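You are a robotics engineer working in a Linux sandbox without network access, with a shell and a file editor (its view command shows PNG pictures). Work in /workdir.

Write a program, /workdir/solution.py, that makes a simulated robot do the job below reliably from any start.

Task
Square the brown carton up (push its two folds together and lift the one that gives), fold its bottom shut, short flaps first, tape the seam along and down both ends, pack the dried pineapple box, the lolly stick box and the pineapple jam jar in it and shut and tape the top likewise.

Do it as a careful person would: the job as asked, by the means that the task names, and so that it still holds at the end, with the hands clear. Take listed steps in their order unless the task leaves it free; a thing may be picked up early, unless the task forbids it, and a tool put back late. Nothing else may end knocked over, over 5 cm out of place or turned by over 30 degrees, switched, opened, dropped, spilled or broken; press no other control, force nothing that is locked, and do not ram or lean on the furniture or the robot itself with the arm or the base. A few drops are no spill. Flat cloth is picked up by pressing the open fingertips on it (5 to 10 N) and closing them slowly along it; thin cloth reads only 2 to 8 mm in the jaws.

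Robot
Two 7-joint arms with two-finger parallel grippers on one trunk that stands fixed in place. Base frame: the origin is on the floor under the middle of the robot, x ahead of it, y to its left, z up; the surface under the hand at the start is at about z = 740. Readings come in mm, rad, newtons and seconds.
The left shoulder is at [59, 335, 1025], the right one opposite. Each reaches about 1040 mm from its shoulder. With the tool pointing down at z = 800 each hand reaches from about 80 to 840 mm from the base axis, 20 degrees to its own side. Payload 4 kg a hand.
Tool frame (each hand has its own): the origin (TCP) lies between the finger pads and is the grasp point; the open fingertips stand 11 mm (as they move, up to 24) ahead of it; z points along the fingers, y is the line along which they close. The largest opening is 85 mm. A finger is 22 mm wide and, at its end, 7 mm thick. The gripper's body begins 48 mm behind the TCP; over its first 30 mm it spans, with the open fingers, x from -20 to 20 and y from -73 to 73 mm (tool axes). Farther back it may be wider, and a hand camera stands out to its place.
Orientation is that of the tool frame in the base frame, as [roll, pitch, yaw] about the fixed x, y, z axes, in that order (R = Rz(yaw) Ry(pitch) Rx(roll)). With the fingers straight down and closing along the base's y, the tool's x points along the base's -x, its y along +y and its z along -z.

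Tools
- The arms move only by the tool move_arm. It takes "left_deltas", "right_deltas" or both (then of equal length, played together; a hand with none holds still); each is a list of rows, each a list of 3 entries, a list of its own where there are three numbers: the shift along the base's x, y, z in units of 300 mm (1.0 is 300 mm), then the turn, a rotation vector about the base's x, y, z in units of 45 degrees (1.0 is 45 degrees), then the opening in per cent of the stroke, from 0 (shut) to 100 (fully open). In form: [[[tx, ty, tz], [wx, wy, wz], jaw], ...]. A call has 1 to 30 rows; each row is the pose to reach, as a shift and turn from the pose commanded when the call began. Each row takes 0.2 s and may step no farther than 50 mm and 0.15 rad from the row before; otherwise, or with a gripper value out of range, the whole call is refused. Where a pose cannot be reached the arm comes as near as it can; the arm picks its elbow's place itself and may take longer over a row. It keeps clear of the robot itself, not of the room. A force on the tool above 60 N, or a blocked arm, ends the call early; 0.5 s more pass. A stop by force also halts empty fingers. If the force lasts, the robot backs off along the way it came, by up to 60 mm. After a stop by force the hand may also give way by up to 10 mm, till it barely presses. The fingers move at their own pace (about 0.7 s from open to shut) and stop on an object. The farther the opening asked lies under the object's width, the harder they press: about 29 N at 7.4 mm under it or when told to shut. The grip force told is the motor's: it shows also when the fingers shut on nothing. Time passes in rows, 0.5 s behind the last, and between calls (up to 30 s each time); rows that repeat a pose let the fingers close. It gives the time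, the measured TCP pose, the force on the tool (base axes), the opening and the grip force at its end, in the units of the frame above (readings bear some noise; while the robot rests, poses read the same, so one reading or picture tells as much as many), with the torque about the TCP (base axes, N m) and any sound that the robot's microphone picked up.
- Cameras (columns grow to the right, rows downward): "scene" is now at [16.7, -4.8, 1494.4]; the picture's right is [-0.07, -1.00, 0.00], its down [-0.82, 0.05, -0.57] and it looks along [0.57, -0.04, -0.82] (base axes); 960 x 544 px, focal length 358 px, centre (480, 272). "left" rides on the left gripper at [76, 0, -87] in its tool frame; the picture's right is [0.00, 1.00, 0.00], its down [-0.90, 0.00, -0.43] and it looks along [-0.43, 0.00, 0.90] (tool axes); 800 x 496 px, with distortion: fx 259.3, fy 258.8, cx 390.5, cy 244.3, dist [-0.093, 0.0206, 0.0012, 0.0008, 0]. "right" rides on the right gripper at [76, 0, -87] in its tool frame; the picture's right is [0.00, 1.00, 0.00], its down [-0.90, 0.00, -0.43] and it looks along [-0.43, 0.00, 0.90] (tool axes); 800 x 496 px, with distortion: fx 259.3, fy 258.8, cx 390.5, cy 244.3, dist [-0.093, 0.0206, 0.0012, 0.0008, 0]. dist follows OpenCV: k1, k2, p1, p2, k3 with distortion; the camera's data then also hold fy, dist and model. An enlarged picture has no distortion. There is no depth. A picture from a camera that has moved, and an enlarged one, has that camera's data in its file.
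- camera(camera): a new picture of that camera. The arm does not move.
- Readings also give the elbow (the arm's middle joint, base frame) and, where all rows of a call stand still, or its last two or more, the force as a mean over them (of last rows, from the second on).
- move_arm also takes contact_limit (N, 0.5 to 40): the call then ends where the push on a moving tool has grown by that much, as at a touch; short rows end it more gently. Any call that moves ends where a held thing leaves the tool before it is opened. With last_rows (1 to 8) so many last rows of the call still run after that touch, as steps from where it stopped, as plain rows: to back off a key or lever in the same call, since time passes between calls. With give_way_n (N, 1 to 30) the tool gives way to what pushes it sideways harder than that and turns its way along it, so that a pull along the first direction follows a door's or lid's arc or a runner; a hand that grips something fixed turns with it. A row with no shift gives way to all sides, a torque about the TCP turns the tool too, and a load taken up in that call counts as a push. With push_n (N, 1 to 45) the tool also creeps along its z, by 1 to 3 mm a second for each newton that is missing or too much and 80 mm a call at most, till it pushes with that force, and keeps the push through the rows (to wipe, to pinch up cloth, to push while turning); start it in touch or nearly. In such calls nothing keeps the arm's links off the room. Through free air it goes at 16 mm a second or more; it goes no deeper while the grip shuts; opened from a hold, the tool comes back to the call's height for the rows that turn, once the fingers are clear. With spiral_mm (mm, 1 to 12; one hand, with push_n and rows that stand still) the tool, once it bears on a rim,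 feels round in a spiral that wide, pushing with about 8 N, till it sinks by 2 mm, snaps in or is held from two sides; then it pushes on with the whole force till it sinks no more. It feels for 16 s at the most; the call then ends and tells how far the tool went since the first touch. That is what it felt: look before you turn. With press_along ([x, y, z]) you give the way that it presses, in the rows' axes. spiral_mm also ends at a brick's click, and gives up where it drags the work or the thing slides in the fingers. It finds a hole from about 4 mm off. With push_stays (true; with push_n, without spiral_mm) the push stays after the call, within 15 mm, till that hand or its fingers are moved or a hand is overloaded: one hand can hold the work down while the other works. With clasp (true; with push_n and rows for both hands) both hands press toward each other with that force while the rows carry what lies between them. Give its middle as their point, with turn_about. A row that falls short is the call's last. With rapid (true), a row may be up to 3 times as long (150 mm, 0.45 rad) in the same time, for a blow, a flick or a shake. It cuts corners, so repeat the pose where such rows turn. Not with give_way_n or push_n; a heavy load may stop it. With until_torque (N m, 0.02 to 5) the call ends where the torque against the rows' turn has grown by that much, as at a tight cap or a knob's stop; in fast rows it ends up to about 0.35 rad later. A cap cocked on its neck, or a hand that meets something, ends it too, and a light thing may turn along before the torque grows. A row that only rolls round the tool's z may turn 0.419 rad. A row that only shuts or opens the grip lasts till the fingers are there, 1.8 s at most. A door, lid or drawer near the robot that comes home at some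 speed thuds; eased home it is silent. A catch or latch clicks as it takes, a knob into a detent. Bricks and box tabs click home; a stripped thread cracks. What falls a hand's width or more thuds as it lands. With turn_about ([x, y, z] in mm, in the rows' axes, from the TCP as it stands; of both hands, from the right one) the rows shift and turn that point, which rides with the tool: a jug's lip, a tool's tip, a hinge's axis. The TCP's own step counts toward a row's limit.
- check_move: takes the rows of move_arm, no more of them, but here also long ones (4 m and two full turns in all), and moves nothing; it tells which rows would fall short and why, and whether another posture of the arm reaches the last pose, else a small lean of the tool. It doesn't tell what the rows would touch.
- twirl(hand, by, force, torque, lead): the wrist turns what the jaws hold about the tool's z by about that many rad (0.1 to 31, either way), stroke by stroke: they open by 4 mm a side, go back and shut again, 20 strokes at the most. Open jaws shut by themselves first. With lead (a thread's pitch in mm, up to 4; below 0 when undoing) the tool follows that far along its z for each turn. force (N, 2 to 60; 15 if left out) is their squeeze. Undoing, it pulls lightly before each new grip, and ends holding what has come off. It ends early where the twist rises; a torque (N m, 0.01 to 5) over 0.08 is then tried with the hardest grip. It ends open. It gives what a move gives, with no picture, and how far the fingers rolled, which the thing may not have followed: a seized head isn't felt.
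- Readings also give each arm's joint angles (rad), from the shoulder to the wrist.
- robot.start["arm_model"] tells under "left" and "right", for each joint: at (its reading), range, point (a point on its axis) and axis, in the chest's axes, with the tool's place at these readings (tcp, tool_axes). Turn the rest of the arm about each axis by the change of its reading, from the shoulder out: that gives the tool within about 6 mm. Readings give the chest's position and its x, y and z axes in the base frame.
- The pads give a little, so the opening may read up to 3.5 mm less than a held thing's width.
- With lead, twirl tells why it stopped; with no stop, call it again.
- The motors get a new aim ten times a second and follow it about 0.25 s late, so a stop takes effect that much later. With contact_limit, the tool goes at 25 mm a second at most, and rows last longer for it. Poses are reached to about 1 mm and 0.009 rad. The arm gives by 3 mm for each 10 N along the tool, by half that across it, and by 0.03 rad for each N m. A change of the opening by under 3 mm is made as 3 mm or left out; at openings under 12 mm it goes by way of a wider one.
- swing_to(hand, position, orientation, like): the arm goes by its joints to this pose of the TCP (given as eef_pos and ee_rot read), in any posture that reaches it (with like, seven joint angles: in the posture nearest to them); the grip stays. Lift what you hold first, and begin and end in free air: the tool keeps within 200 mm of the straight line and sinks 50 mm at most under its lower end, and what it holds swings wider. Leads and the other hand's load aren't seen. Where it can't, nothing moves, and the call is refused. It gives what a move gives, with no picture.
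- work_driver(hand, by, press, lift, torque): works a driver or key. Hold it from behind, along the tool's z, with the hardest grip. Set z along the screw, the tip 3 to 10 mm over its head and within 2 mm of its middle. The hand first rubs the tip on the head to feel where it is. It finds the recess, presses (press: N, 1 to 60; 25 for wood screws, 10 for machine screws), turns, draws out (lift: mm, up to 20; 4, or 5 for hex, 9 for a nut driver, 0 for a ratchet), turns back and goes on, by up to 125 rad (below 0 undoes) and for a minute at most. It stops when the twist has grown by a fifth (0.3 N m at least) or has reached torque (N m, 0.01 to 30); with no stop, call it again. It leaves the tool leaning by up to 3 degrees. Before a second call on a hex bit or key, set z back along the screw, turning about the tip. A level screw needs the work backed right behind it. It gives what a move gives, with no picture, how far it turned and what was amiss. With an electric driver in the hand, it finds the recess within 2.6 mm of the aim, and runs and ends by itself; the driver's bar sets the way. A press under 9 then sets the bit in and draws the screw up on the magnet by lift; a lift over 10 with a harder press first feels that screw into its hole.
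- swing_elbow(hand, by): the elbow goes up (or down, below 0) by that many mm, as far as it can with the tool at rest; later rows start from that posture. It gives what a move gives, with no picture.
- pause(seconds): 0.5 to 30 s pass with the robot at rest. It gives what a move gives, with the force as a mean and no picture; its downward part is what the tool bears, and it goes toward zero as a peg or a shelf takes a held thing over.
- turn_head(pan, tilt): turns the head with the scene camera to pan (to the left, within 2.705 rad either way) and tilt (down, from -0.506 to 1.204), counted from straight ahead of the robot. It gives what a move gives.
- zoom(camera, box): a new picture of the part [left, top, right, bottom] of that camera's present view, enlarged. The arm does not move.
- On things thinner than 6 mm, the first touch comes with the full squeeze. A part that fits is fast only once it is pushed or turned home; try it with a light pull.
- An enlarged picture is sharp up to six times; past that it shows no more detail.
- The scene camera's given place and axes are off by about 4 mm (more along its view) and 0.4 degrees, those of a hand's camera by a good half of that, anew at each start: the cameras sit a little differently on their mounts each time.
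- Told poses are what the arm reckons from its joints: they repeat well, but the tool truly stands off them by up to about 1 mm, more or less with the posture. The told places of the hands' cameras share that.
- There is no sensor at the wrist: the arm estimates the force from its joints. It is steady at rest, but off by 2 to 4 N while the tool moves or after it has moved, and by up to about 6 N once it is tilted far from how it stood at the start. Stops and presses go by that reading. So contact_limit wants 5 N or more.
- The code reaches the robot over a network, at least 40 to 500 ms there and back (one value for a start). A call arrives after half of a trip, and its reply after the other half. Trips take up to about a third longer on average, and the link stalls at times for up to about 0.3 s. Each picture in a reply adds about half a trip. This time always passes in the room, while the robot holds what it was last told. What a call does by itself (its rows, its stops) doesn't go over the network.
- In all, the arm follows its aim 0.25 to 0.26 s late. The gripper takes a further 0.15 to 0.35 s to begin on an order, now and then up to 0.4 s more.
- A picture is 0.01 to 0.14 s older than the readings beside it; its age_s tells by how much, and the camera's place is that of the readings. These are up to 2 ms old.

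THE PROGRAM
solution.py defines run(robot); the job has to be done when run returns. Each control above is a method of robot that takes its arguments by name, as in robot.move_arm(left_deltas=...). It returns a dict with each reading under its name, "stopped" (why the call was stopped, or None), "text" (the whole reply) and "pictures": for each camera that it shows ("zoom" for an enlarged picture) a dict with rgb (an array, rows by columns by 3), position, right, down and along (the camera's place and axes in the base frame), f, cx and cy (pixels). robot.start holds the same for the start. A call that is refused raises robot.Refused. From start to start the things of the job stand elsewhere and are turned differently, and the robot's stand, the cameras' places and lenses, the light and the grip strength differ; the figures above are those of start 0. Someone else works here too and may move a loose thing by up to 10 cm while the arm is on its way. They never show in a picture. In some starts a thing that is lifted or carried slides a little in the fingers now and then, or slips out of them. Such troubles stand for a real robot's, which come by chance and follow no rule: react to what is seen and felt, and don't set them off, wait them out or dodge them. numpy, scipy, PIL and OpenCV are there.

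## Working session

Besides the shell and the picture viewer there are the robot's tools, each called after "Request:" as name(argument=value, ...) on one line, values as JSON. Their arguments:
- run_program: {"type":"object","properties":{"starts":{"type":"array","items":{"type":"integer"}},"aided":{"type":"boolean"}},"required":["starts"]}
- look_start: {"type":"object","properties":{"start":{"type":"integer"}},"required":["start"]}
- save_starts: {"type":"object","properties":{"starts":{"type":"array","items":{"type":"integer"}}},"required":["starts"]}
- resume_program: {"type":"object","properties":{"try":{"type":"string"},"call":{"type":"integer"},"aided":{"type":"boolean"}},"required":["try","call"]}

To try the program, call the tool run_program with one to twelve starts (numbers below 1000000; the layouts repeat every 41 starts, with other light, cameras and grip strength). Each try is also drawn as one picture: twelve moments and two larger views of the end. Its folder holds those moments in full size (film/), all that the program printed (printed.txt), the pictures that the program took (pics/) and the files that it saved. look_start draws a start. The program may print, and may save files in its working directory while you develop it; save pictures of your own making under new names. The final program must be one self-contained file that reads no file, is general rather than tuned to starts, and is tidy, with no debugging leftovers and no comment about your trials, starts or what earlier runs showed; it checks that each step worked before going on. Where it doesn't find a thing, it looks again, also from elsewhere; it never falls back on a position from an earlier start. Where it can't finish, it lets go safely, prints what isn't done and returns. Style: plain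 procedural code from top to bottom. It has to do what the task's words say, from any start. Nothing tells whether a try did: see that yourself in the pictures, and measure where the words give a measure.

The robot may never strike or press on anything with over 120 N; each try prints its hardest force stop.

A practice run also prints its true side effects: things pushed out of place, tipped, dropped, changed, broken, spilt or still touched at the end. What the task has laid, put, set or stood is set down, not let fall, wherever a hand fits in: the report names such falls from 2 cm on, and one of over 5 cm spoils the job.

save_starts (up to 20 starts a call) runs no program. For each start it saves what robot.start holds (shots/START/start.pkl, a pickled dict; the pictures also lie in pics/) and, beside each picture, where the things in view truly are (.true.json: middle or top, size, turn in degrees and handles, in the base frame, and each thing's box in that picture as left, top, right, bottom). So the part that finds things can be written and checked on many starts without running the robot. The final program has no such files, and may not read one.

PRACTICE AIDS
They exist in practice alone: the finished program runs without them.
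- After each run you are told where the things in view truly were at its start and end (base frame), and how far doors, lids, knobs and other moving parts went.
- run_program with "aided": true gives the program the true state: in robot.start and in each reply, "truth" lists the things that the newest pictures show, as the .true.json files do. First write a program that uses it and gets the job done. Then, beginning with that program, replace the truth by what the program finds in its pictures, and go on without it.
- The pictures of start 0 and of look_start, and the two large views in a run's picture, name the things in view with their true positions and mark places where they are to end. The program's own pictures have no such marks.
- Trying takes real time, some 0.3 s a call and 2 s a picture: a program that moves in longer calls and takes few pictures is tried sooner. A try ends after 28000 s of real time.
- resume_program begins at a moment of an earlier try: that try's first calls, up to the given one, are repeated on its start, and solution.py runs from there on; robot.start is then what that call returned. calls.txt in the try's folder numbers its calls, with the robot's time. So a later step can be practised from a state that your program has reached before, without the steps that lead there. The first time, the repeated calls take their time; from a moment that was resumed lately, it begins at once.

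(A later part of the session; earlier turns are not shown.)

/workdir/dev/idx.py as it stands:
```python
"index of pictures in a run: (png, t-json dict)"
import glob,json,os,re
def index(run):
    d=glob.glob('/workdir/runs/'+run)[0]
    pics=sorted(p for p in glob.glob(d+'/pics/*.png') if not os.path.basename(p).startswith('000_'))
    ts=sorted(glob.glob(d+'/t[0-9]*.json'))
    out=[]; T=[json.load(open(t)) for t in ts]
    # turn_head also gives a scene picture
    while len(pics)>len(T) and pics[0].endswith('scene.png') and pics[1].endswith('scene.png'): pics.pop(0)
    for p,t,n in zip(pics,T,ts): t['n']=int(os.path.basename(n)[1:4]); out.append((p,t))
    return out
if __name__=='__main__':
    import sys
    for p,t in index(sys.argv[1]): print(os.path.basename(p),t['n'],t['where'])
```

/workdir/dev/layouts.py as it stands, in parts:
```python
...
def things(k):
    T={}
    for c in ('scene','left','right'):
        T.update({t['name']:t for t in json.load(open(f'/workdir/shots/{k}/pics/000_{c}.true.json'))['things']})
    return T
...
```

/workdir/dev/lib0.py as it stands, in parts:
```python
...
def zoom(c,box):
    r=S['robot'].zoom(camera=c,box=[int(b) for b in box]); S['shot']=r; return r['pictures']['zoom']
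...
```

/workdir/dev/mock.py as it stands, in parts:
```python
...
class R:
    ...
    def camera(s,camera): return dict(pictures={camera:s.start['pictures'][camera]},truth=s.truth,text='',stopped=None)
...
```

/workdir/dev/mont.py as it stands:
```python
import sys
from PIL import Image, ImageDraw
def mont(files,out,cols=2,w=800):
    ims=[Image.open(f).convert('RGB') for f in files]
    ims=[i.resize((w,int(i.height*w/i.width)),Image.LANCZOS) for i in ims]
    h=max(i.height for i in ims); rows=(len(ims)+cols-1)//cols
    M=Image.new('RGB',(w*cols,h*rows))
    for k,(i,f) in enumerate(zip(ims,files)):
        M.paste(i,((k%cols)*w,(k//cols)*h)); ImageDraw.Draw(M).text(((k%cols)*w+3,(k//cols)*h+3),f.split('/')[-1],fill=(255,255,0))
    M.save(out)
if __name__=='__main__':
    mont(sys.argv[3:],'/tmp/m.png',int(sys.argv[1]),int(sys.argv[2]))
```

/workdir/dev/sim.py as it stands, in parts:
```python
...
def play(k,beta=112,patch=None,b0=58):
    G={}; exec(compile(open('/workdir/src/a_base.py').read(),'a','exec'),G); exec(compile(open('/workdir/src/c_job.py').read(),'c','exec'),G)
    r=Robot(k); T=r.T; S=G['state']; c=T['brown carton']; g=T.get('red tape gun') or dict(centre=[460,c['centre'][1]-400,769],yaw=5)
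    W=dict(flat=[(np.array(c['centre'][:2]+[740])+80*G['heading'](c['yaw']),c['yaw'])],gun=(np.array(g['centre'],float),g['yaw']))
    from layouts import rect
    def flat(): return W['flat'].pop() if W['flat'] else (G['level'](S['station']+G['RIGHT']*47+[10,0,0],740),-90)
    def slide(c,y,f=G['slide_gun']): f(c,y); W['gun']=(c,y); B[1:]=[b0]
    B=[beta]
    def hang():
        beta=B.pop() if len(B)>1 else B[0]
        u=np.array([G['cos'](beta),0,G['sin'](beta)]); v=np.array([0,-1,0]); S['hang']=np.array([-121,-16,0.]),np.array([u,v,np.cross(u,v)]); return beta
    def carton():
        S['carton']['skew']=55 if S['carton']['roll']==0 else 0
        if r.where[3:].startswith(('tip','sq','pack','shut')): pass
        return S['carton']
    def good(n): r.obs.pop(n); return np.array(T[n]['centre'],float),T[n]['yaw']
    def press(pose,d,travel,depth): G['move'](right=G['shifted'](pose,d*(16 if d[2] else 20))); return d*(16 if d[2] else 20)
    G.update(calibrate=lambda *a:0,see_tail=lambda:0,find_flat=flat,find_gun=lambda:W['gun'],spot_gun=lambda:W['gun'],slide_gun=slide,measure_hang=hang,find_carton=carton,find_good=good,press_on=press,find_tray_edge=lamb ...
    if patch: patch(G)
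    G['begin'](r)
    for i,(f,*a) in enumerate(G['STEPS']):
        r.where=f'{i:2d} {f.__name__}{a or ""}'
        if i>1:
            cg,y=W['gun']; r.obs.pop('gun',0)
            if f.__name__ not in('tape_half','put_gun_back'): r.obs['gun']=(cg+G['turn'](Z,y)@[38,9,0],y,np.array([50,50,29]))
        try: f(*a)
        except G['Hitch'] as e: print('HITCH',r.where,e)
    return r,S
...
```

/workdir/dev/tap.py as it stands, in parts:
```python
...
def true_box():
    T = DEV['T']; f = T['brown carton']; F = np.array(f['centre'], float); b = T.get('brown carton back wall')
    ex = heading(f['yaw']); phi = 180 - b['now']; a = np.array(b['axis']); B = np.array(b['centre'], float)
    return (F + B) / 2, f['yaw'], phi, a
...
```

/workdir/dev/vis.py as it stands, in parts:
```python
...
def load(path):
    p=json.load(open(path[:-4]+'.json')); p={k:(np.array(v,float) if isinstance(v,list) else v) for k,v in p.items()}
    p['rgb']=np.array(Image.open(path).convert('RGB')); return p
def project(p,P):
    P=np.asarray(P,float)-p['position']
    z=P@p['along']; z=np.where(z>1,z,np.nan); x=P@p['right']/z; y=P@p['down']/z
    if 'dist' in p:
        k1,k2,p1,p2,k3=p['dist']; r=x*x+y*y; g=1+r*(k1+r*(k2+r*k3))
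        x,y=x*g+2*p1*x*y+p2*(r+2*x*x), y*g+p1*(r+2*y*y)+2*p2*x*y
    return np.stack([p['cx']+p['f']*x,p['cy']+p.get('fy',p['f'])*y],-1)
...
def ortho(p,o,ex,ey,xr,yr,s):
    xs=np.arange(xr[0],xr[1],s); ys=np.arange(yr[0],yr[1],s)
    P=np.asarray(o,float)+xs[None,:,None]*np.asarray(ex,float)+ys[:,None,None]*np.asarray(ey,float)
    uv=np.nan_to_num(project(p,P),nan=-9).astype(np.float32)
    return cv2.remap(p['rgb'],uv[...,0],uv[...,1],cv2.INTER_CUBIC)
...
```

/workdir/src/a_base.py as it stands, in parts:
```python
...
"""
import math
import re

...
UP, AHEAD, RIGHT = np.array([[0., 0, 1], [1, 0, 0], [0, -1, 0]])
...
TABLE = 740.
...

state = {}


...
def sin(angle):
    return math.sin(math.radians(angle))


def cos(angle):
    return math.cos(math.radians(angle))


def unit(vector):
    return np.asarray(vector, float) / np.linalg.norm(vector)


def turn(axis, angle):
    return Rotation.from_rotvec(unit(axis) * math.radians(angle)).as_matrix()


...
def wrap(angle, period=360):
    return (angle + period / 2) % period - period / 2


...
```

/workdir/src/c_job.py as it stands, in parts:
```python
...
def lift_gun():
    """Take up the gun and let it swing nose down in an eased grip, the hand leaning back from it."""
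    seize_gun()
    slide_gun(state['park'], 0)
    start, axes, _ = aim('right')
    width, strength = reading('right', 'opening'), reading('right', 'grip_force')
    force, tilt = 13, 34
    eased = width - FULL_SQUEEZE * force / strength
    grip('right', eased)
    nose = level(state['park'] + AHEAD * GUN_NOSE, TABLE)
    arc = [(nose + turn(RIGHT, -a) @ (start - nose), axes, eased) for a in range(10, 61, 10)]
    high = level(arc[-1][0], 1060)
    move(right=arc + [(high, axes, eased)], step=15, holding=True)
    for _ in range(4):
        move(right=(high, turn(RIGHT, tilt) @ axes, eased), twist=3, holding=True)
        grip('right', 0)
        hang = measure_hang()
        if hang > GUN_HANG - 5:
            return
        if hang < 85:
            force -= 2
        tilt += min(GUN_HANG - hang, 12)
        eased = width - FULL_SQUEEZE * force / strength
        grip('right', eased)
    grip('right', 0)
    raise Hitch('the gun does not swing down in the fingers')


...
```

View /tmp/m.png

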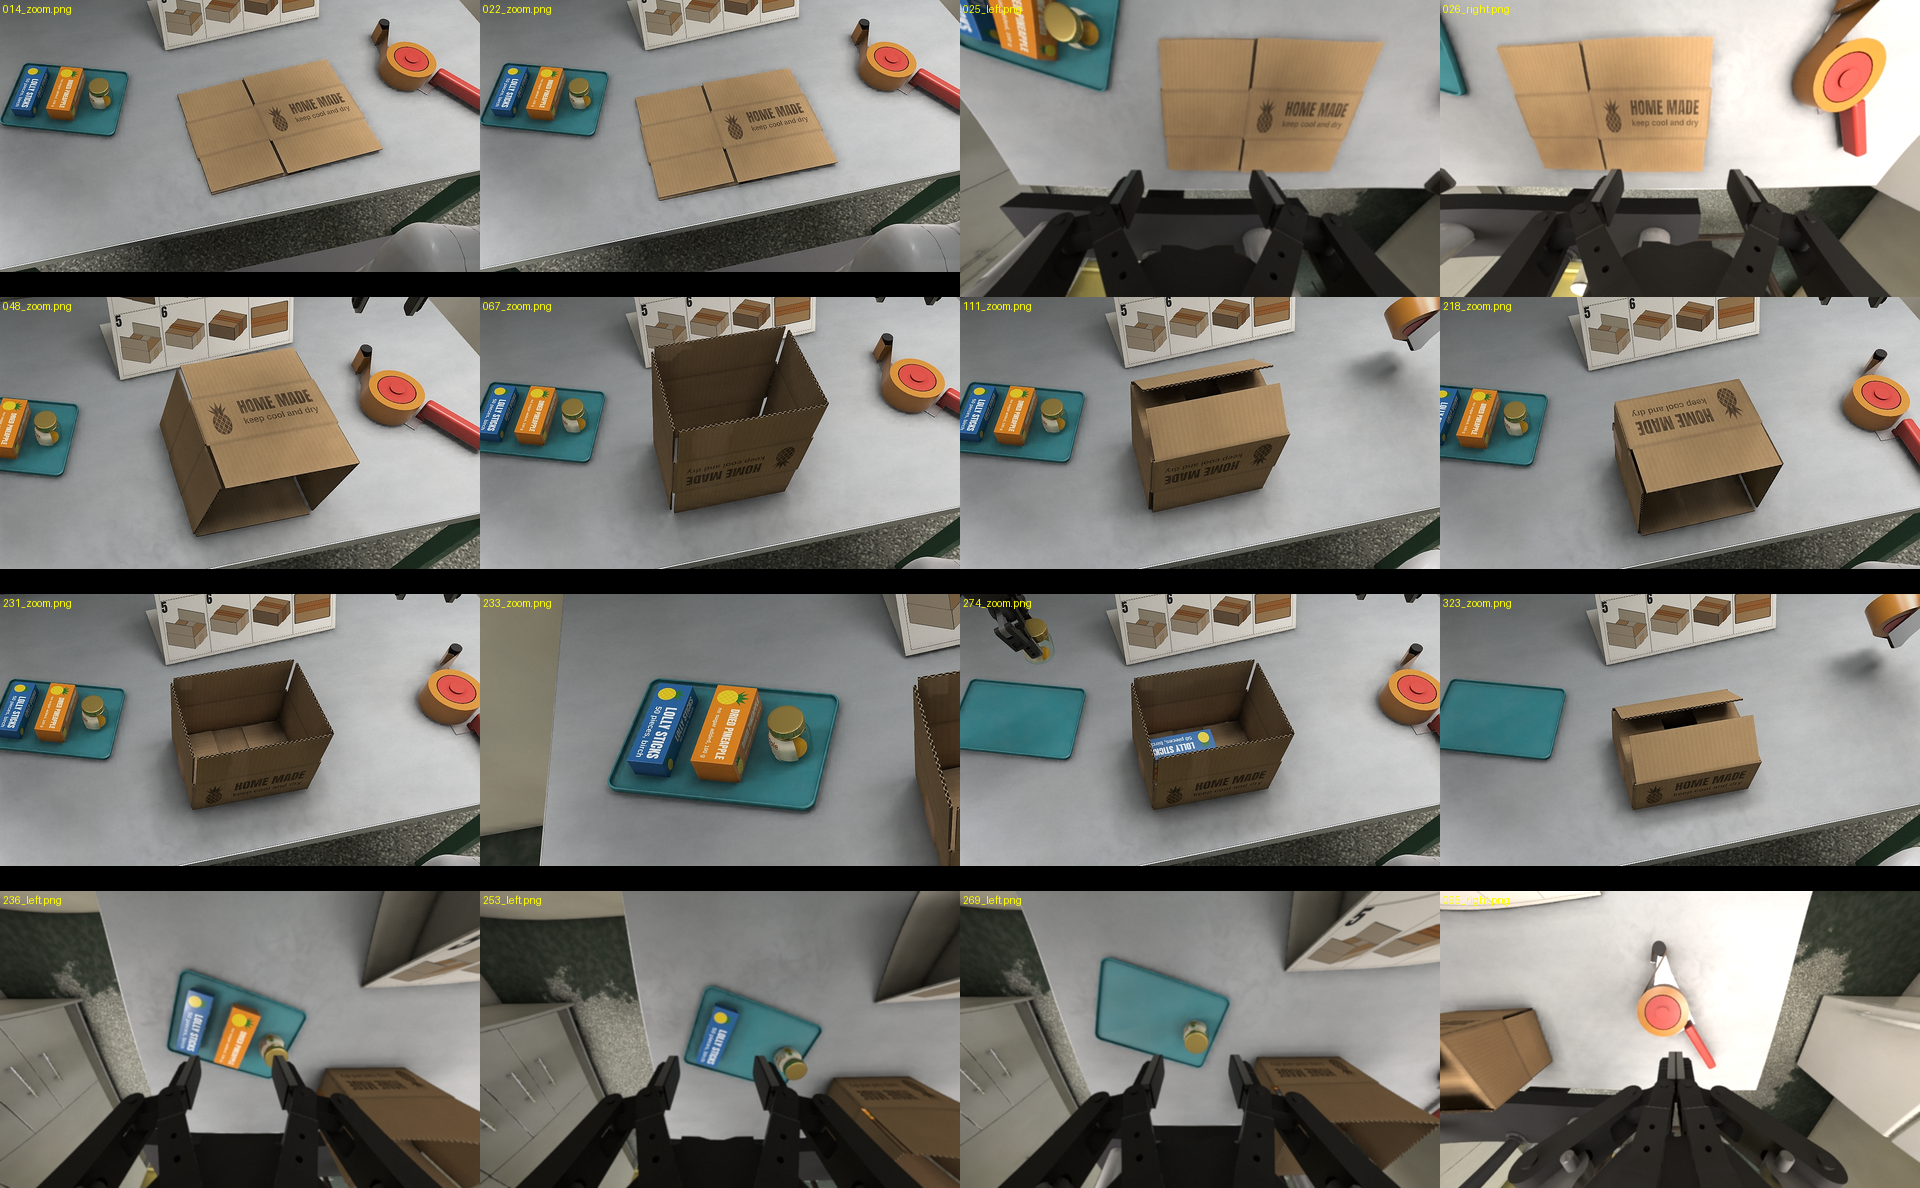

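```bash
cd /workdir && ls shots/3 shots/3/pics; python3 - <<'EOF'
import json
t=json.load(open('shots/3/pics/000_scene.true.json')); 
for x in (t if isinstance(t,list) else t.get('things',t)): print({k:v for k,v in x.items() if k not in('moves','shut_open')}) if 'flap' not in x['name'] and 'wall' not in x['name'] else None
print(open('runs/051_start2/pics/014_zoom.json').read()[:600].replace('\n',''))
EOF
cat dev/layouts.py
```

```text
shots/3:
pics
start.pkl

shots/3/pics:
000_left.json
000_left.png
000_left.true.json
000_right.json
000_right.png
000_right.true.json
000_scene.json
000_scene.png
000_scene.true.json
{'name': 'brown carton', 'centre': [450.0, -184.0, 742.0], 'size': [220.0, 96.0, 4.0], 'yaw': -100.0, 'tilt': 0, 'foot_top_z': [740.0, 743.0]}
{'name': 'dried pineapple box', 'centre': [583.0, 154.0, 764.0], 'size': [120.0, 52.0, 40.0], 'yaw': 82.0, 'tilt': 0, 'foot_top_z': [744.0, 784.0], 'box': [368, 226, 432, 262]}
{'name': 'brown carton inside', 'top': [408.0, -177.0, 823.0], 'size': [208.0, 148.0], 'yaw': -100.0}
{'name': 'lolly stick box', 'centre': [667.0, 143.0, 759.0], 'size': [125.0, 45.0, 30.0], 'yaw': 82.0, 'tilt': 0, 'foot_top_z': [744.0, 774.0], 'box': [378, 201, 439, 229]}
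{'name': 'pineapple jam jar', 'centre': [504.0, 164.0, 774.0], 'size': [52.0, 52.0, 60.0], 'yaw': 82.0, 'tilt': 0, 'foot_top_z': [744.0, 804.0], 'box': [378, 255, 407, 290]}
{'name': 'teal goods tray', 'centre': [588.0, 153.0, 745.0], 'size': [180.0, 260.0, 11.0], 'yaw': 82.0, 'tilt': 0, 'foot_top_z': [740.0, 751.0], 'box': [346, 198, 452, 304]}
{'name': 'red tape gun', 'centre': [477.0, -572.0, 769.0], 'size': [307.0, 125.0, 58.0], 'yaw': -1.0, 'tilt': 0, 'foot_top_z': [740.0, 798.0], 'handles': [[383.0, -589.0, 769.0]], 'box': [719, 213, 814, 355]}
{'name': 'carton leaflet', 'centre': [815.0, -261.0, 873.0], 'size': [420.0, 193.0, 265.0], 'yaw': -94.0, 'tilt': 0, 'foot_top_z': [740.0, 1005.0], 'box': [493, 54, 707, 205]}
{"position": [12.9, -14.1, 1491.6], "right": [-0.2003, -0.9797, 0.0], "down": [-0.8245, 0.1686, -0.5401], "along": [0.5292, -0.1082, -0.8416], "f": 810.3, "cx": 347.8, "cy": 251.4, "age_s": 0.093}
import json,numpy as np
def rect(t,size=None):
    a=np.radians(t['yaw']); u=np.array([np.cos(a),np.sin(a)]); v=np.array([-u[1],u[0]]); s=size or t['size']; c=np.array(t['centre'][:2])
    return np.array([c+u*i*s[0]/2+v*j*s[1]/2 for i in(-1,1) for j in(-1,1)])
def things(k):
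    T={}
    for c in ('scene','left','right'):
        T.update({t['name']:t for t in json.load(open(f'/workdir/shots/{k}/pics/000_{c}.true.json'))['things']})
    return T
if __name__=='__main__':
  for k in range(41):
    T=things(k); c=T['brown carton']; g=T.get('red tape gun'); t=T['teal goods tray']; l=T.get('carton leaflet'); I=lambda t:(int(t['centre'][0]),int(t['centre'][1]),int(t['yaw']))
    print(k,'c',*I(c),'|t',*I(t),int(rect(t)[:,1].min()),'|g',*(I(g)+(int(rect(g)[:,1].max()),) if g else ''),'|l',*(I(l) if l else ''))
```

```bash
cd /workdir && cat > /tmp/b.py <<'EOF'
import sys; sys.path.insert(0,'dev')
from vis import *; from layouts import things
import matplotlib; matplotlib.use('Agg')
EOF
python3 /tmp/b.py 2>&1 | tail -1; python3 - <<'EOF'
import sys; sys.path.insert(0,'/workdir/dev')
from vis import *; from layouts import things
tiles=[]
for k in range(44):
    p=load(f'/workdir/shots/{k}/pics/000_scene.png')
    im=ortho(p,[0,0,760],[0,-1,0],[-1,0,0],(-520,820),(-900,-180),4.2); tiles.append(im)
h,w=tiles[0].shape[:2]; tiles+= [tiles[0]*0]*4
Image.fromarray(np.vstack([np.hstack(tiles[i:i+6]) for i in range(0,48,6)])).save('/tmp/m.png')
EOF
```

```text
ModuleNotFoundError: No module named 'matplotlib'
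```

View /tmp/m.png

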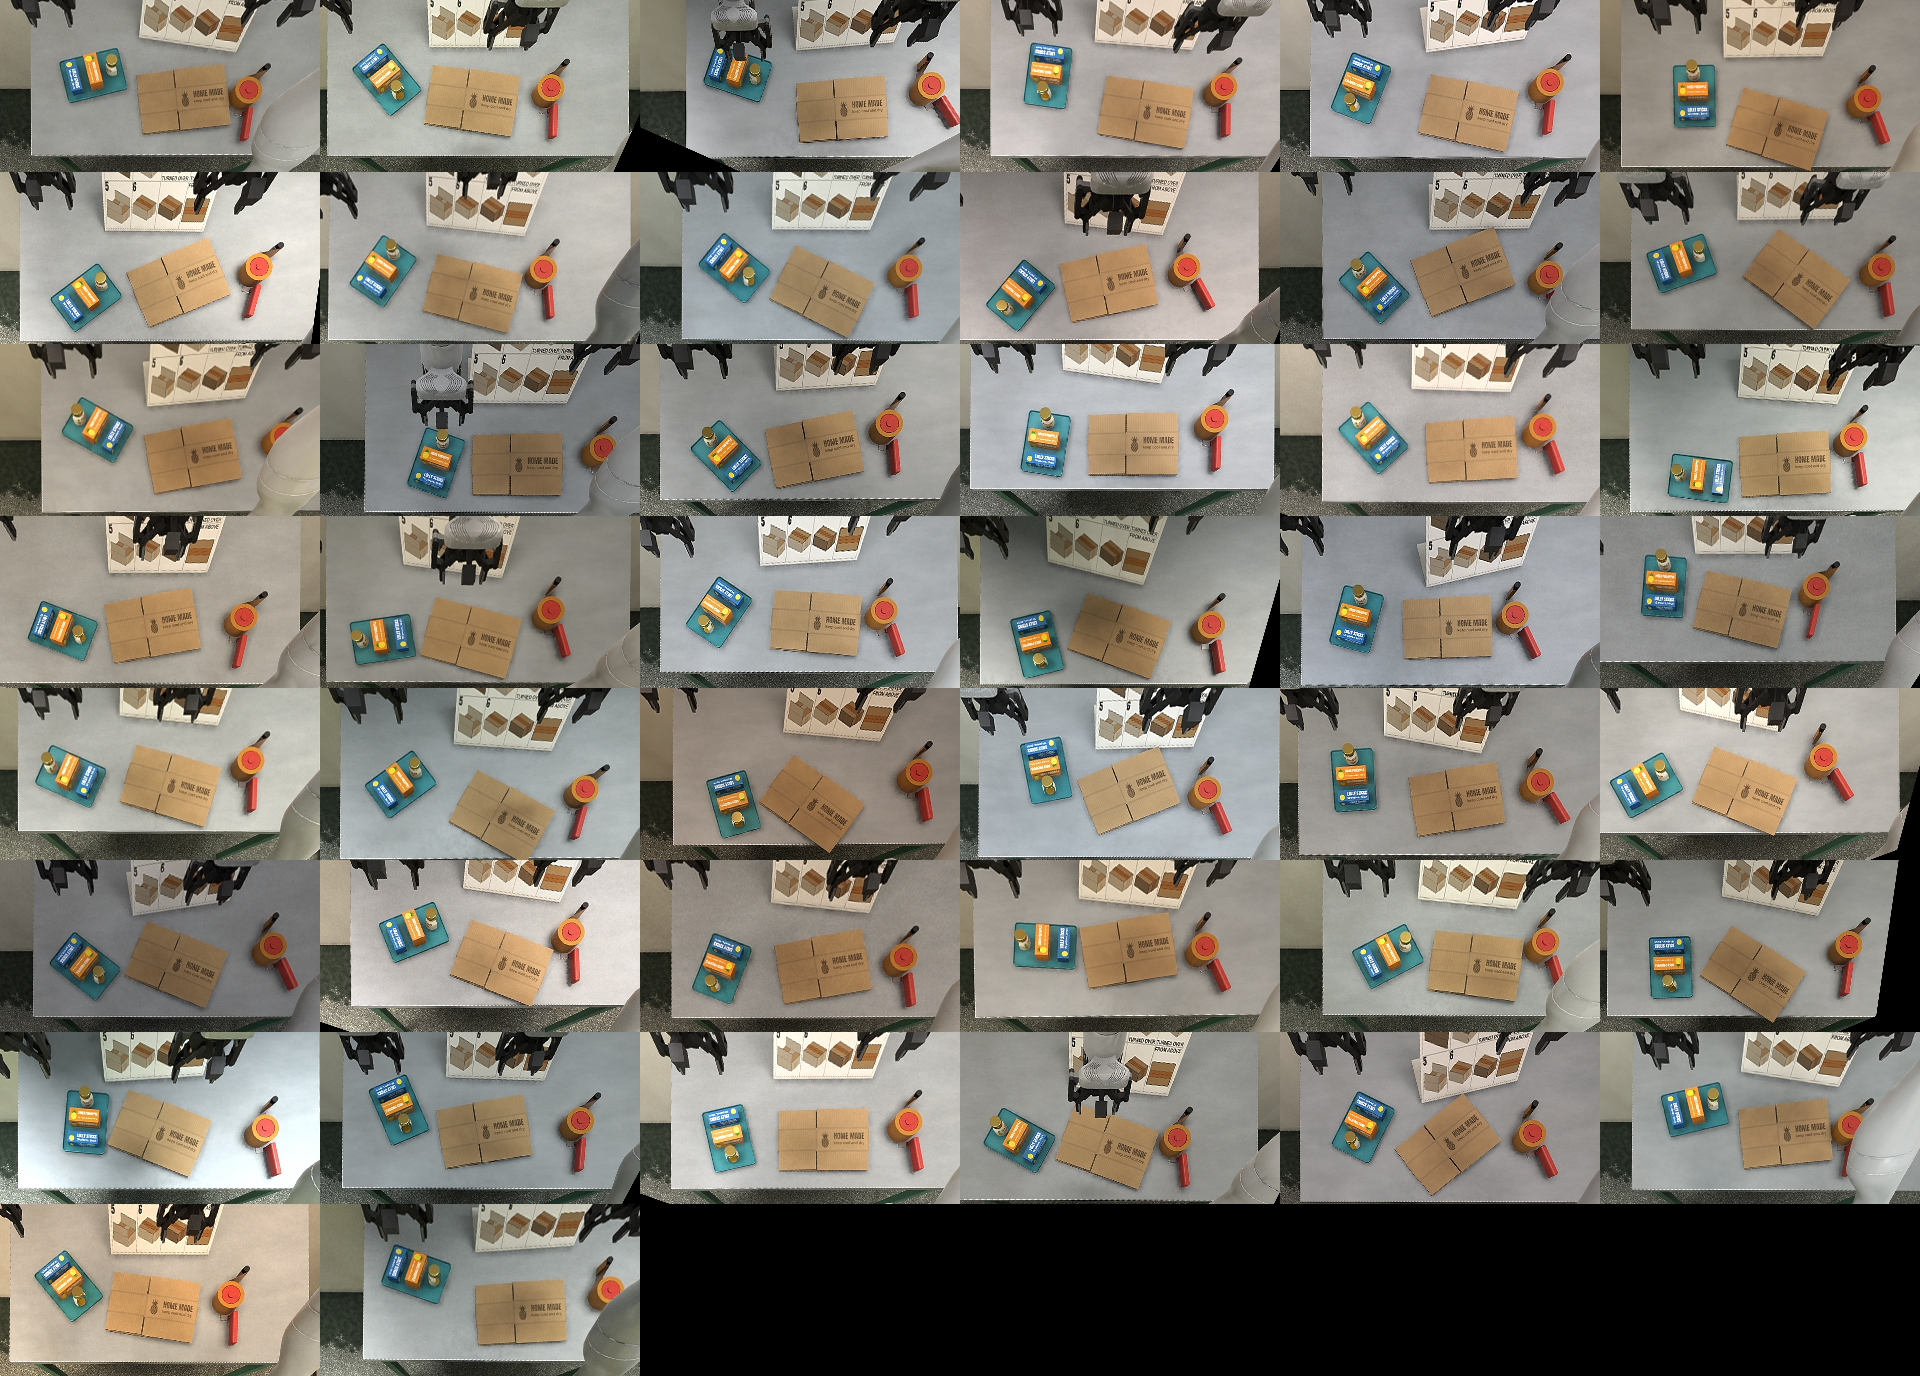

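```bash
cd /workdir && cat > /tmp/c.py <<'EOF'
import sys; sys.path.insert(0,'/workdir/dev')
from vis import *; from layouts import things
from collections import defaultdict
def wb(p):
    rgb=cv2.GaussianBlur(p['rgb'],(0,0),.8).astype(np.float32)
    g=np.stack(np.meshgrid(np.arange(300,750,10.),np.arange(-650,400,10.),[740.]),-1).reshape(-1,3)
    uv=np.nan_to_num(project(p,g),nan=-1); d=g-p['position']; ok=(uv>0).all(1)&(uv<np.array(rgb.shape[1::-1])-1).all(1)&(d@p['along']>.45*np.linalg.norm(d,axis=1))
    s=rgb[uv[ok,1].astype(int),uv[ok,0].astype(int)]; s=s[(s.max(1)<248)&(s.min(1)>70)&(s.min(1)>.7*s.max(1))]
    w=np.median(s/s.mean(1,keepdims=True),0) if len(s)>20 else np.ones(3); 
    return cv2.cvtColor((rgb/w/255).astype(np.float32),cv2.COLOR_RGB2HSV),w,len(s)
def pts(t,u,v,z):
    a=np.radians(t['yaw']); U=np.array([np.cos(a),np.sin(a),0]); V=np.array([-U[1],U[0],0]); c=np.array(t['centre']); c[2]=z
    return np.array([c+U*i+V*j for i,j in zip(u,v)])
S=defaultdict(list); W=defaultdict(list); r=np.random.default_rng(0); U=lambda a,b:r.uniform(a,b,200)
for k in range(44):
    T=things(k)
    for cam in('scene','left','right'):
        p=load(f'/workdir/shots/{k}/pics/000_{cam}.png'); hsv,w,n=wb(p); W[cam].append(np.r_[w,n]); an=U(0,6.28)
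        C={'flat':pts(T['brown carton'],U(-90,250),U(-110,110),748),'pine':pts(T['dried pineapple box'],U(-50,50),U(-20,20),784),'lolly':pts(T['lolly stick box'],U(-52,52),U(-16,16),774),
           'lid':pts(T['pineapple jam jar'],U(-9,9),U(-9,9),804),'tray':pts(T['teal goods tray'],np.sign(U(-1,1))*U(70,80),U(-110,110),744),'table':pts(T['brown carton'],U(-90,250),U(145,160),740)}
        if 'red tape gun' in T:
            g=T['red tape gun']; C.update(hub=pts(g,38+U(-18,18),9+U(-18,18),798),roll=pts(g,38+45*np.cos(an),9+45*np.sin(an),795),handle=pts(g,U(-140,-40),U(-20,-12),785),roller=pts(g,142+U(-3,3),-50+U(-3,3),794))
        for n,P in C.items():
            uv=np.nan_to_num(project(p,P),nan=-1); d=P-p['position']; ok=(uv>0).all(1)&(uv<np.array(hsv.shape[1::-1])-1).all(1)&(d@p['along']>.5*np.linalg.norm(d,axis=1))
            if cam!='scene': ok&=uv[:,1]<260
            if ok.mean()>.8:
                s=hsv[uv[ok,1].astype(int),uv[ok,0].astype(int)]; s[:,0]=(s[:,0]+60)%360-60; S[n,cam=='scene'].append(np.median(s,0))
np.set_printoptions(precision=2,suppress=True,linewidth=200)
for c in W: print(c,np.percentile(W[c],[0,50,100],0).T.ravel())
for (n,sc),v in sorted(S.items()):
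    v=np.array(v); print(n,'scene' if sc else 'hand',len(v),'H',np.percentile(v[:,0],[0,10,50,90,100]).round(),'S',np.percentile(v[:,1],[0,10,50,90,100]),'V',np.percentile(v[:,2],[0,50,100]))
EOF
python3 /tmp/c.py
```

```text
scene [   0.96    1.01    1.1     0.99    1.01    1.02    0.89    0.98    1.03 2705.   3039.5  3259.  ]
left [   0.91    1.01    1.07    0.98    1.01    1.03    0.92    0.98    1.08 1585.   2320.   3021.  ]
right [   0.95    1.01    1.07    0.99    1.01    1.03    0.93    0.98    1.05 1772.   2757.5  3187.  ]
flat hand 81 H [31. 31. 32. 33. 34.] S [0.41 0.42 0.43 0.44 0.45] V [0.48 0.64 0.83]
flat scene 44 H [31. 31. 32. 33. 34.] S [0.41 0.42 0.43 0.44 0.45] V [0.45 0.63 0.78]
handle hand 27 H [3. 3. 3. 4. 5.] S [0.35 0.52 0.63 0.67 0.7 ] V [0.59 0.79 1.03]
handle scene 35 H [ 3.  3.  3. 23. 49.] S [0.03 0.13 0.63 0.69 0.7 ] V [0.44 0.75 0.92]
hub hand 38 H [2. 3. 3. 4. 4.] S [0.57 0.59 0.66 0.72 0.73] V [0.58 0.77 1.04]
hub scene 35 H [ 3.  4.  4.  4. 22.] S [0.05 0.67 0.7  0.71 0.73] V [0.53 0.78 0.92]
lid hand 57 H [ 19.  41.  43.  56. 241.] S [0.01 0.12 0.53 0.58 0.6 ] V [0.39 0.76 1.05]
lid scene 44 H [41. 42. 43. 44. 45.] S [0.53 0.54 0.58 0.6  0.63] V [0.42 0.58 0.82]
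lolly hand 64 H [204. 210. 212. 214. 216.] S [0.12 0.31 0.42 0.49 0.54] V [0.63 0.8  1.03]
lolly scene 44 H [204. 208. 211. 213. 214.] S [0.23 0.36 0.42 0.5  0.56] V [0.58 0.77 0.92]
pine hand 72 H [27. 30. 32. 38. 60.] S [0.25 0.39 0.65 0.76 0.8 ] V [0.83 0.95 1.03]
pine scene 44 H [29. 31. 33. 38. 42.] S [0.49 0.56 0.67 0.75 0.77] V [0.71 0.92 1.  ]
roll hand 30 H [27. 29. 31. 32. 34.] S [0.56 0.62 0.68 0.74 0.75] V [0.58 0.76 1.04]
roll scene 35 H [27. 29. 30. 31. 33.] S [0.05 0.68 0.7  0.72 0.75] V [0.52 0.75 0.89]
roller hand 14 H [-20.  -8.  15.  31. 284.] S [0.02 0.03 0.05 0.06 0.07] V [0.15 0.19 0.26]
roller scene 35 H [-3. 12. 24. 38. 64.] S [0.01 0.03 0.06 0.2  0.63] V [0.02 0.19 0.45]
table hand 39 H [ 15.  30. 108. 210. 241.] S [0.   0.   0.01 0.01 0.02] V [0.43 0.64 0.85]
table scene 44 H [ 27.  30.  78. 205. 223.] S [0.   0.01 0.01 0.02 0.26] V [0.45 0.62 0.79]
tray hand 57 H [183. 185. 186. 187. 188.] S [0.36 0.39 0.45 0.53 0.54] V [0.42 0.53 0.69]
tray scene 44 H [185. 185. 186. 186. 187.] S [0.43 0.48 0.52 0.54 0.55] V [0.35 0.49 0.62]
```

```bash
cd /workdir && python3 - <<'EOF' > /tmp/l.txt
import sys; sys.path.insert(0,'dev')
from idx import *
import numpy as np
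for s in (2,17,26,30,35,36):
    I=index(f'051_start{s}')
    h=[p for p,t in I if 'measure_hang' in t['where'][0]]
    if h: print(h[0],h[-1])
    for n in ('dried pineapple box','lolly stick box','pineapple jam jar','red tape gun','teal goods tray'):
        c=[(t['n'],tuple(t['all'][n]['centre'])) for p,t in I if n in t['all']]
        ch=[(a,b) for (a,b),(_,b0) in zip(c[1:],c) if np.linalg.norm(np.subtract(b,b0))>3][:2]
        print(s,n[:9],c[0][1],ch,file=sys.stderr)
EOF
python3 dev/mont.py 4 480 $(cat /tmp/l.txt) $(ls runs/050_start40/pics/*right.png | sed -n '3p;5p')
```

```text
2 dried pin (608.0, 119.0, 764.0) [(199, (609.0, 119.0, 960.0)), (207, (429.0, -175.0, 767.0))]
2 lolly sti (636.0, 199.0, 759.0) [(215, (636.0, 199.0, 955.0)), (222, (429.0, -174.0, 802.0))]
2 pineapple (582.0, 43.0, 774.0) [(230, (582.0, 43.0, 969.0)), (240, (429.0, -276.0, 777.0))]
2 red tape  (491.0, -689.0, 769.0) [(79, (561.0, -688.0, 944.0)), (88, (434.0, -215.0, 1109.0))]
2 teal good (610.0, 124.0, 745.0) []
17 dried pin (337.0, 103.0, 764.0) [(203, (337.0, 104.0, 960.0)), (211, (425.0, -190.0, 767.0))]
17 lolly sti (326.0, 18.0, 759.0) [(219, (326.0, 18.0, 954.0)), (226, (426.0, -189.0, 802.0))]
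17 pineapple (348.0, 182.0, 774.0) [(234, (347.0, 183.0, 970.0)), (244, (425.0, -289.0, 777.0))]
17 red tape  (442.0, -532.0, 769.0) [(21, (451.0, -629.0, 769.0)), (89, (553.0, -629.0, 940.0))]
17 teal good (337.0, 98.0, 745.0) []
26 dried pin (418.0, 133.0, 764.0) [(203, (417.0, 133.0, 960.0)), (211, (429.0, -160.0, 767.0))]
26 lolly sti (500.0, 155.0, 759.0) [(219, (499.0, 155.0, 955.0)), (226, (429.0, -158.0, 802.0))]
26 pineapple (341.0, 111.0, 774.0) [(234, (341.0, 112.0, 969.0)), (244, (428.0, -260.0, 777.0))]
26 red tape  (487.0, -638.0, 769.0) [(79, (557.0, -638.0, 941.0)), (83, (562.0, -638.0, 943.0))]
26 teal good (423.0, 134.0, 745.0) []
Traceback (most recent call last):
  File "<stdin>", line 6, in <module>
IndexError: list index out of range
```

View /tmp/m.png

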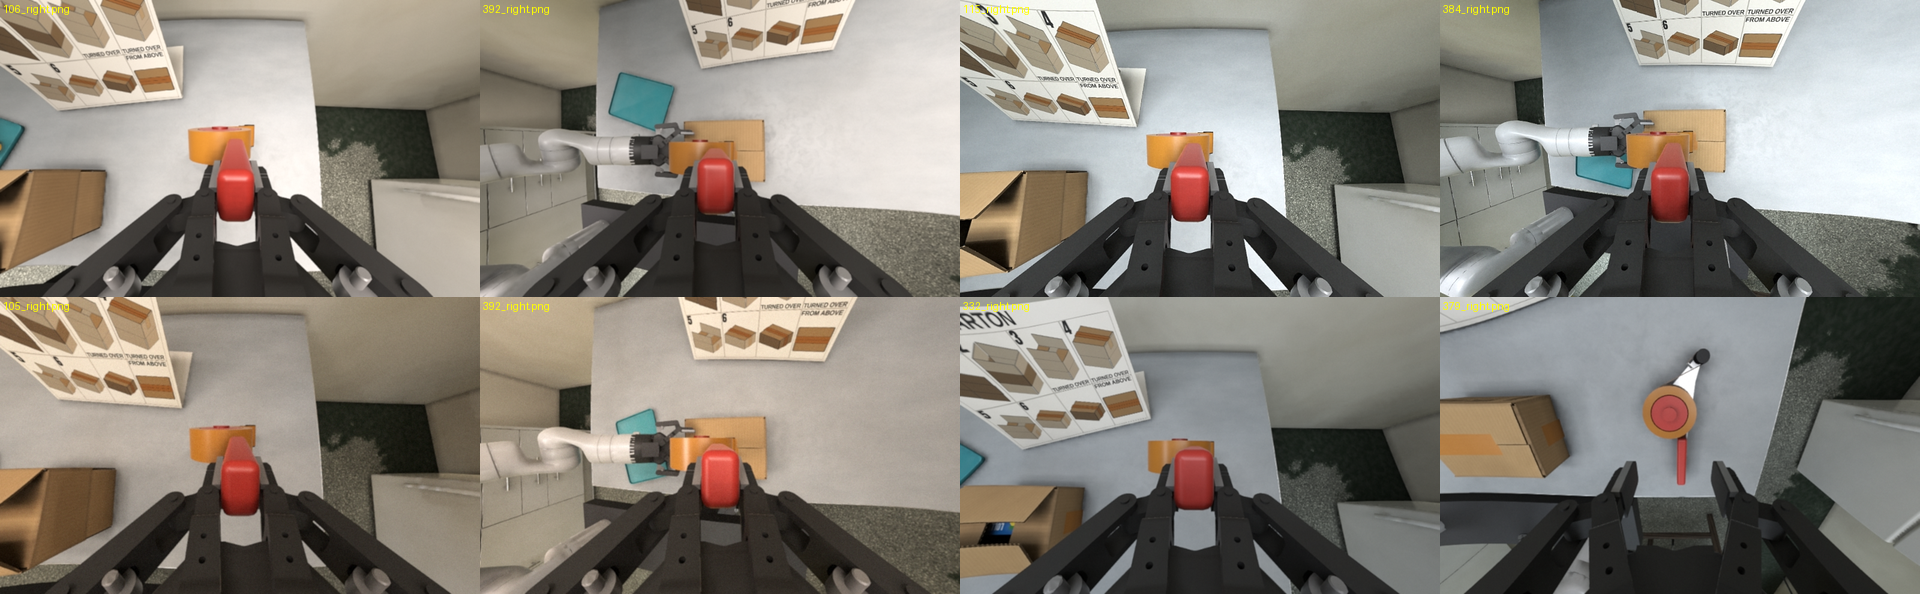

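```bash
cd /workdir && cat > src/b_see.py <<'EOF'


# ---------------------------------------------------------------- pictures

def project(picture, points):
    view = (np.asarray(points, float) - picture['position']) @ picture['axes']
    return picture['centre'] + picture['f'] * view[..., :2] / np.maximum(view[..., 2:], 10)


def sample(picture, points):
    """Hue, saturation and value at those of the points that are in the picture."""
    spots = project(picture, points).reshape(-1, 2).round().astype(int)
    spots = spots[((spots >= 0) & (spots < picture['hsv'].shape[1::-1])).all(1)]
    return picture['hsv'][spots[:, 1], spots[:, 0]]


def develop(raw, camera):
    """Straighten a picture, and balance its colours on the grey table."""
    f, centre, rgb = raw['f'], np.array([raw['cx'], raw['cy']]), np.asarray(raw['rgb'])
    if 'dist' in raw:
        lens = np.array([[f, 0, centre[0]], [0, raw['fy'], centre[1]], [0, 0, 1]])
        f, centre = 2 * f, 2 * centre
        maps = cv2.initUndistortRectifyMap(
            lens, np.array(raw['dist']), None, np.array([[f, 0, centre[0]], [0, f, centre[1]], [0, 0, 1]]),
            (2 * rgb.shape[1], 2 * rgb.shape[0]), cv2.CV_32FC1)
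        rgb = cv2.remap(rgb, *maps, cv2.INTER_LINEAR)
    rgb = cv2.GaussianBlur(rgb.astype(np.float32) / 255, (0, 0), 1)
    axes = np.column_stack([raw['right'], raw['down'], raw['along']])
    picture = dict(position=np.array(raw['position'], float), f=f, centre=centre, hsv=rgb,
                   axes=state['head error'] @ axes if camera == 'scene' else axes)
    grey = sample(picture, np.mgrid[300:750:10, -750:400:10, TABLE:TABLE + 1].T)
    grey = grey[(grey.max(1) < .97) & (grey.min(1) > np.maximum(.25, .7 * grey.max(1)))]
    if len(grey) > 30:
        rgb /= np.median(grey / grey.mean(1, keepdims=True), axis=0)
    picture['hsv'] = cv2.cvtColor(rgb, cv2.COLOR_RGB2HSV)
    return picture


def photo(camera):
    return develop(state['robot'].camera(camera=camera)['pictures'][camera], camera)


def zoom_on(spot, reach):
    """An enlarged picture from the head of what lies within `reach` to the left and right of a spot."""
    view = state['view']
    size = np.array(view['size'])
    half = np.minimum(view['f'] * reach / ((spot - view['position']) @ view['axes'][:, 2]), size[0] / 2)
    half = half * size / size[0]
    middle = np.clip(project(view, spot), half, size - half)
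    box = np.r_[middle - half, middle + half].round().astype(int).tolist()
    return develop(state['robot'].zoom(camera='scene', box=box)['pictures']['zoom'], 'scene')


def likeness(picture, colour):
    """A map that is 1 on a colour, -1 on the table and tray, and 0 on what may hide the colour."""
    hue, saturation, value = cv2.split(picture['hsv'])

    def share(name):
        middle, width, least = COLOURS[name]
        return (np.abs(wrap(hue - middle)) < width) * np.clip((saturation - least) / .12 + .5, 0, 1)

    own = share(colour)
    ground = np.maximum(np.clip((COLOURS[colour][2] - saturation) / .12 + .5, 0, 1), share('teal'))
    return ((own - np.minimum(ground, 1 - own)) * (value > .06) * ((value > .22) | (own > 0))).astype(np.float32)


def overlap(picture, maps, parts):
    """The likeness summed over the outlines of convex parts, listed from back to front, and their area."""
    outlines = [cv2.convexHull(project(picture, points).astype(np.float32))[:, 0] for points, _ in parts]
    corners, size = np.vstack(outlines), picture['hsv'].shape[1::-1]
    low, high = np.clip([corners.min(0) - 1, corners.max(0) + 2], 0, size).astype(int)
    if (high <= low).any():
        return 0, 0
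    canvas = np.zeros((high - low)[::-1], np.uint8)
    for k, outline in enumerate(outlines):
        cv2.fillConvexPoly(canvas, ((outline - low) * 16).round().astype(np.int32), k + 1, shift=4)
    total = area = 0
    for k, (_, colour) in enumerate(parts):
        if colour:
            mask = (canvas == k + 1).view(np.uint8)
            count = cv2.countNonZero(mask)
            total += count * cv2.mean(maps[colour][low[1]:high[1], low[0]:high[0]], mask)[0]
            area += count
    return total, area


def fit(picture, shape, guess, spans, steps):
    """Search round a guess for the figures with which a shape lies best on its colours.

    Gives the figures, the mean likeness within the shape and the sum of it.
    """
    maps = {colour: likeness(picture, colour) for _, colour in shape(*guess) if colour}

    def misfit(figures):
        return -overlap(picture, maps, shape(*figures))[0]

    ranges = [middle + step * np.arange(-(span // step), span // step + 1)
              for middle, span, step in zip(guess, spans, steps)]
    best = np.array(min(itertools.product(*ranges), key=misfit), float)
    for scale in (.6, -.25, .1):
        simplex = best + np.vstack([np.zeros(len(best)), np.diag(steps) * scale])
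        best = minimize(misfit, best, method='Nelder-Mead',
                        options=dict(initial_simplex=simplex, xatol=.1, fatol=np.inf)).x
    total, area = overlap(picture, maps, shape(*best))
    return best, total / max(area, 1), total


# ---------------------------------------------------------------- the shapes of things

def block(*limits):
    return np.array(list(itertools.product(*limits)), float)


def drum(x, y, radius, heights):
    return np.array([[x + radius * cos(a), y + radius * sin(a), z] for a in range(0, 360, 15) for z in heights])


def rounded(x, y, z, radius):
    """The corners of a block with bevelled edges."""
    limits = np.array([x, y, z], float)
    return np.vstack([block(*(limits + np.outer(1 - .7 * np.eye(3)[k], [radius, -radius]) * .6)) for k in range(3)])


def placed(parts, position, axes):
    return [(position + points @ axes.T, colour) for points, colour in parts]


def standing(parts, height=TABLE):
    """The shape of a thing on the table, as a function of its x, y and yaw."""
    return lambda x, y, yaw=0: placed(parts, np.array([x, y, height]), turn(UP, yaw))
EOF
python3 - <<'EOF'
import re
s=open('/workdir/src/a_base.py').read()
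s=s.replace("import math\n","import itertools\nimport math\n")
s=s.replace("state = {}\n","""# Colours: hue, how far the hue may differ, least saturation.
COLOURS = {'card': (31, 13, .22), 'orange': (29, 11, .4), 'roll': (29, 11, .5), 'red': (0, 14, .22),
           'gold': (45, 7, .3), 'blue': (216, 18, .25), 'teal': (184, 14, .2)}

state = {}
""")
s=s.replace('''def turn(axis, angle):
    return Rotation.from_rotvec(unit(axis) * math.radians(angle)).as_matrix()''','''def turn(axis, angle):
    return cv2.Rodrigues(unit(axis) * math.radians(angle))[0]''')
open('/workdir/src/a_base.py','w').write(s)
EOF
cat > dev/off.py <<'EOF'
"offline access to the vision code"
import sys,time; sys.path.insert(0,'/workdir/dev')
from idx import index
from vis import load, Image
exec(open('/workdir/src/a_base.py').read()+open('/workdir/src/b_see.py').read())
np.set_printoptions(precision=1,suppress=True,linewidth=220)
state['head error']=np.eye(3)
def pic(p): 
    P=develop(load(p),'scene' if 'zoom' in p or 'scene' in p else 'hand'); P['path']=p; return P
def truebox(t):
    T=t['all']; return (np.array(T['brown carton']['centre'])+T['brown carton back wall']['centre'])/2,T['brown carton']['yaw'],180-T['brown carton back wall']['now']
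def draw(P,parts,pad=40,w=480,colour=None):
    im=(np.clip(cv2.cvtColor(P['hsv'],cv2.COLOR_HSV2RGB),0,1)*255).astype(np.uint8)
    if colour: im=cv2.cvtColor((likeness(P,colour)*127+128).astype(np.uint8),cv2.COLOR_GRAY2RGB)
    o=[cv2.convexHull(project(P,p).astype(np.float32))[:,0] for p,_ in parts]; c=np.vstack(o); m=(c.min(0)+c.max(0))/2; h=max((c.max(0)-c.min(0))*[1,1.33])/2+pad; k=w/2/h
    A=np.array([[k,0,w/2-k*m[0]],[0,k,w*.375-k*m[1]]]); im=cv2.warpAffine(im,A,(w,int(w*.75)))
    for x in o: cv2.polylines(im,[((x@A[:,:2].T+A[:,2])*16).astype(np.int32)],True,(0,255,0),1,cv2.LINE_AA,4)
    cv2.putText(im,P['path'].split('start')[-1].replace('/pics',''),(3,12),0,.4,(255,0,255)); return im
def sheet(ims,cols=4):
    ims=ims+[ims[0]*0]*(-len(ims)%cols); Image.fromarray(np.vstack([np.hstack(ims[i:i+cols]) for i in range(0,len(ims),cols)])).save('/tmp/m.png')
EOF
python3 dev/idx.py 051_start30 | tail -3; ls runs/051_start30/pics/*.png | wc -l; ls runs/051_start30/t*.json | wc -l;  ls runs/051_start35/pics/*.png | xargs -n1 basename | tr '\n' ' '; ls runs/051_start35/t*.json | wc -l; nproc
```

```text
253_zoom.png 211 ['find_good:782', 'zoom_on:758']
255_left.png 213 ['look_from_above:761', 'shot:754']
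260_scene.png 218 []
43
40
000_left.png 000_right.png 000_scene.png 012_scene.png 013_scene.png 014_zoom.png 015_zoom.png 017_right.png 027_zoom.png 039_zoom.png 042_left.png 043_right.png 062_zoom.png 080_zoom.png 081_zoom.png 104_zoom.png 107_right.png 115_scene.png 15
2
```

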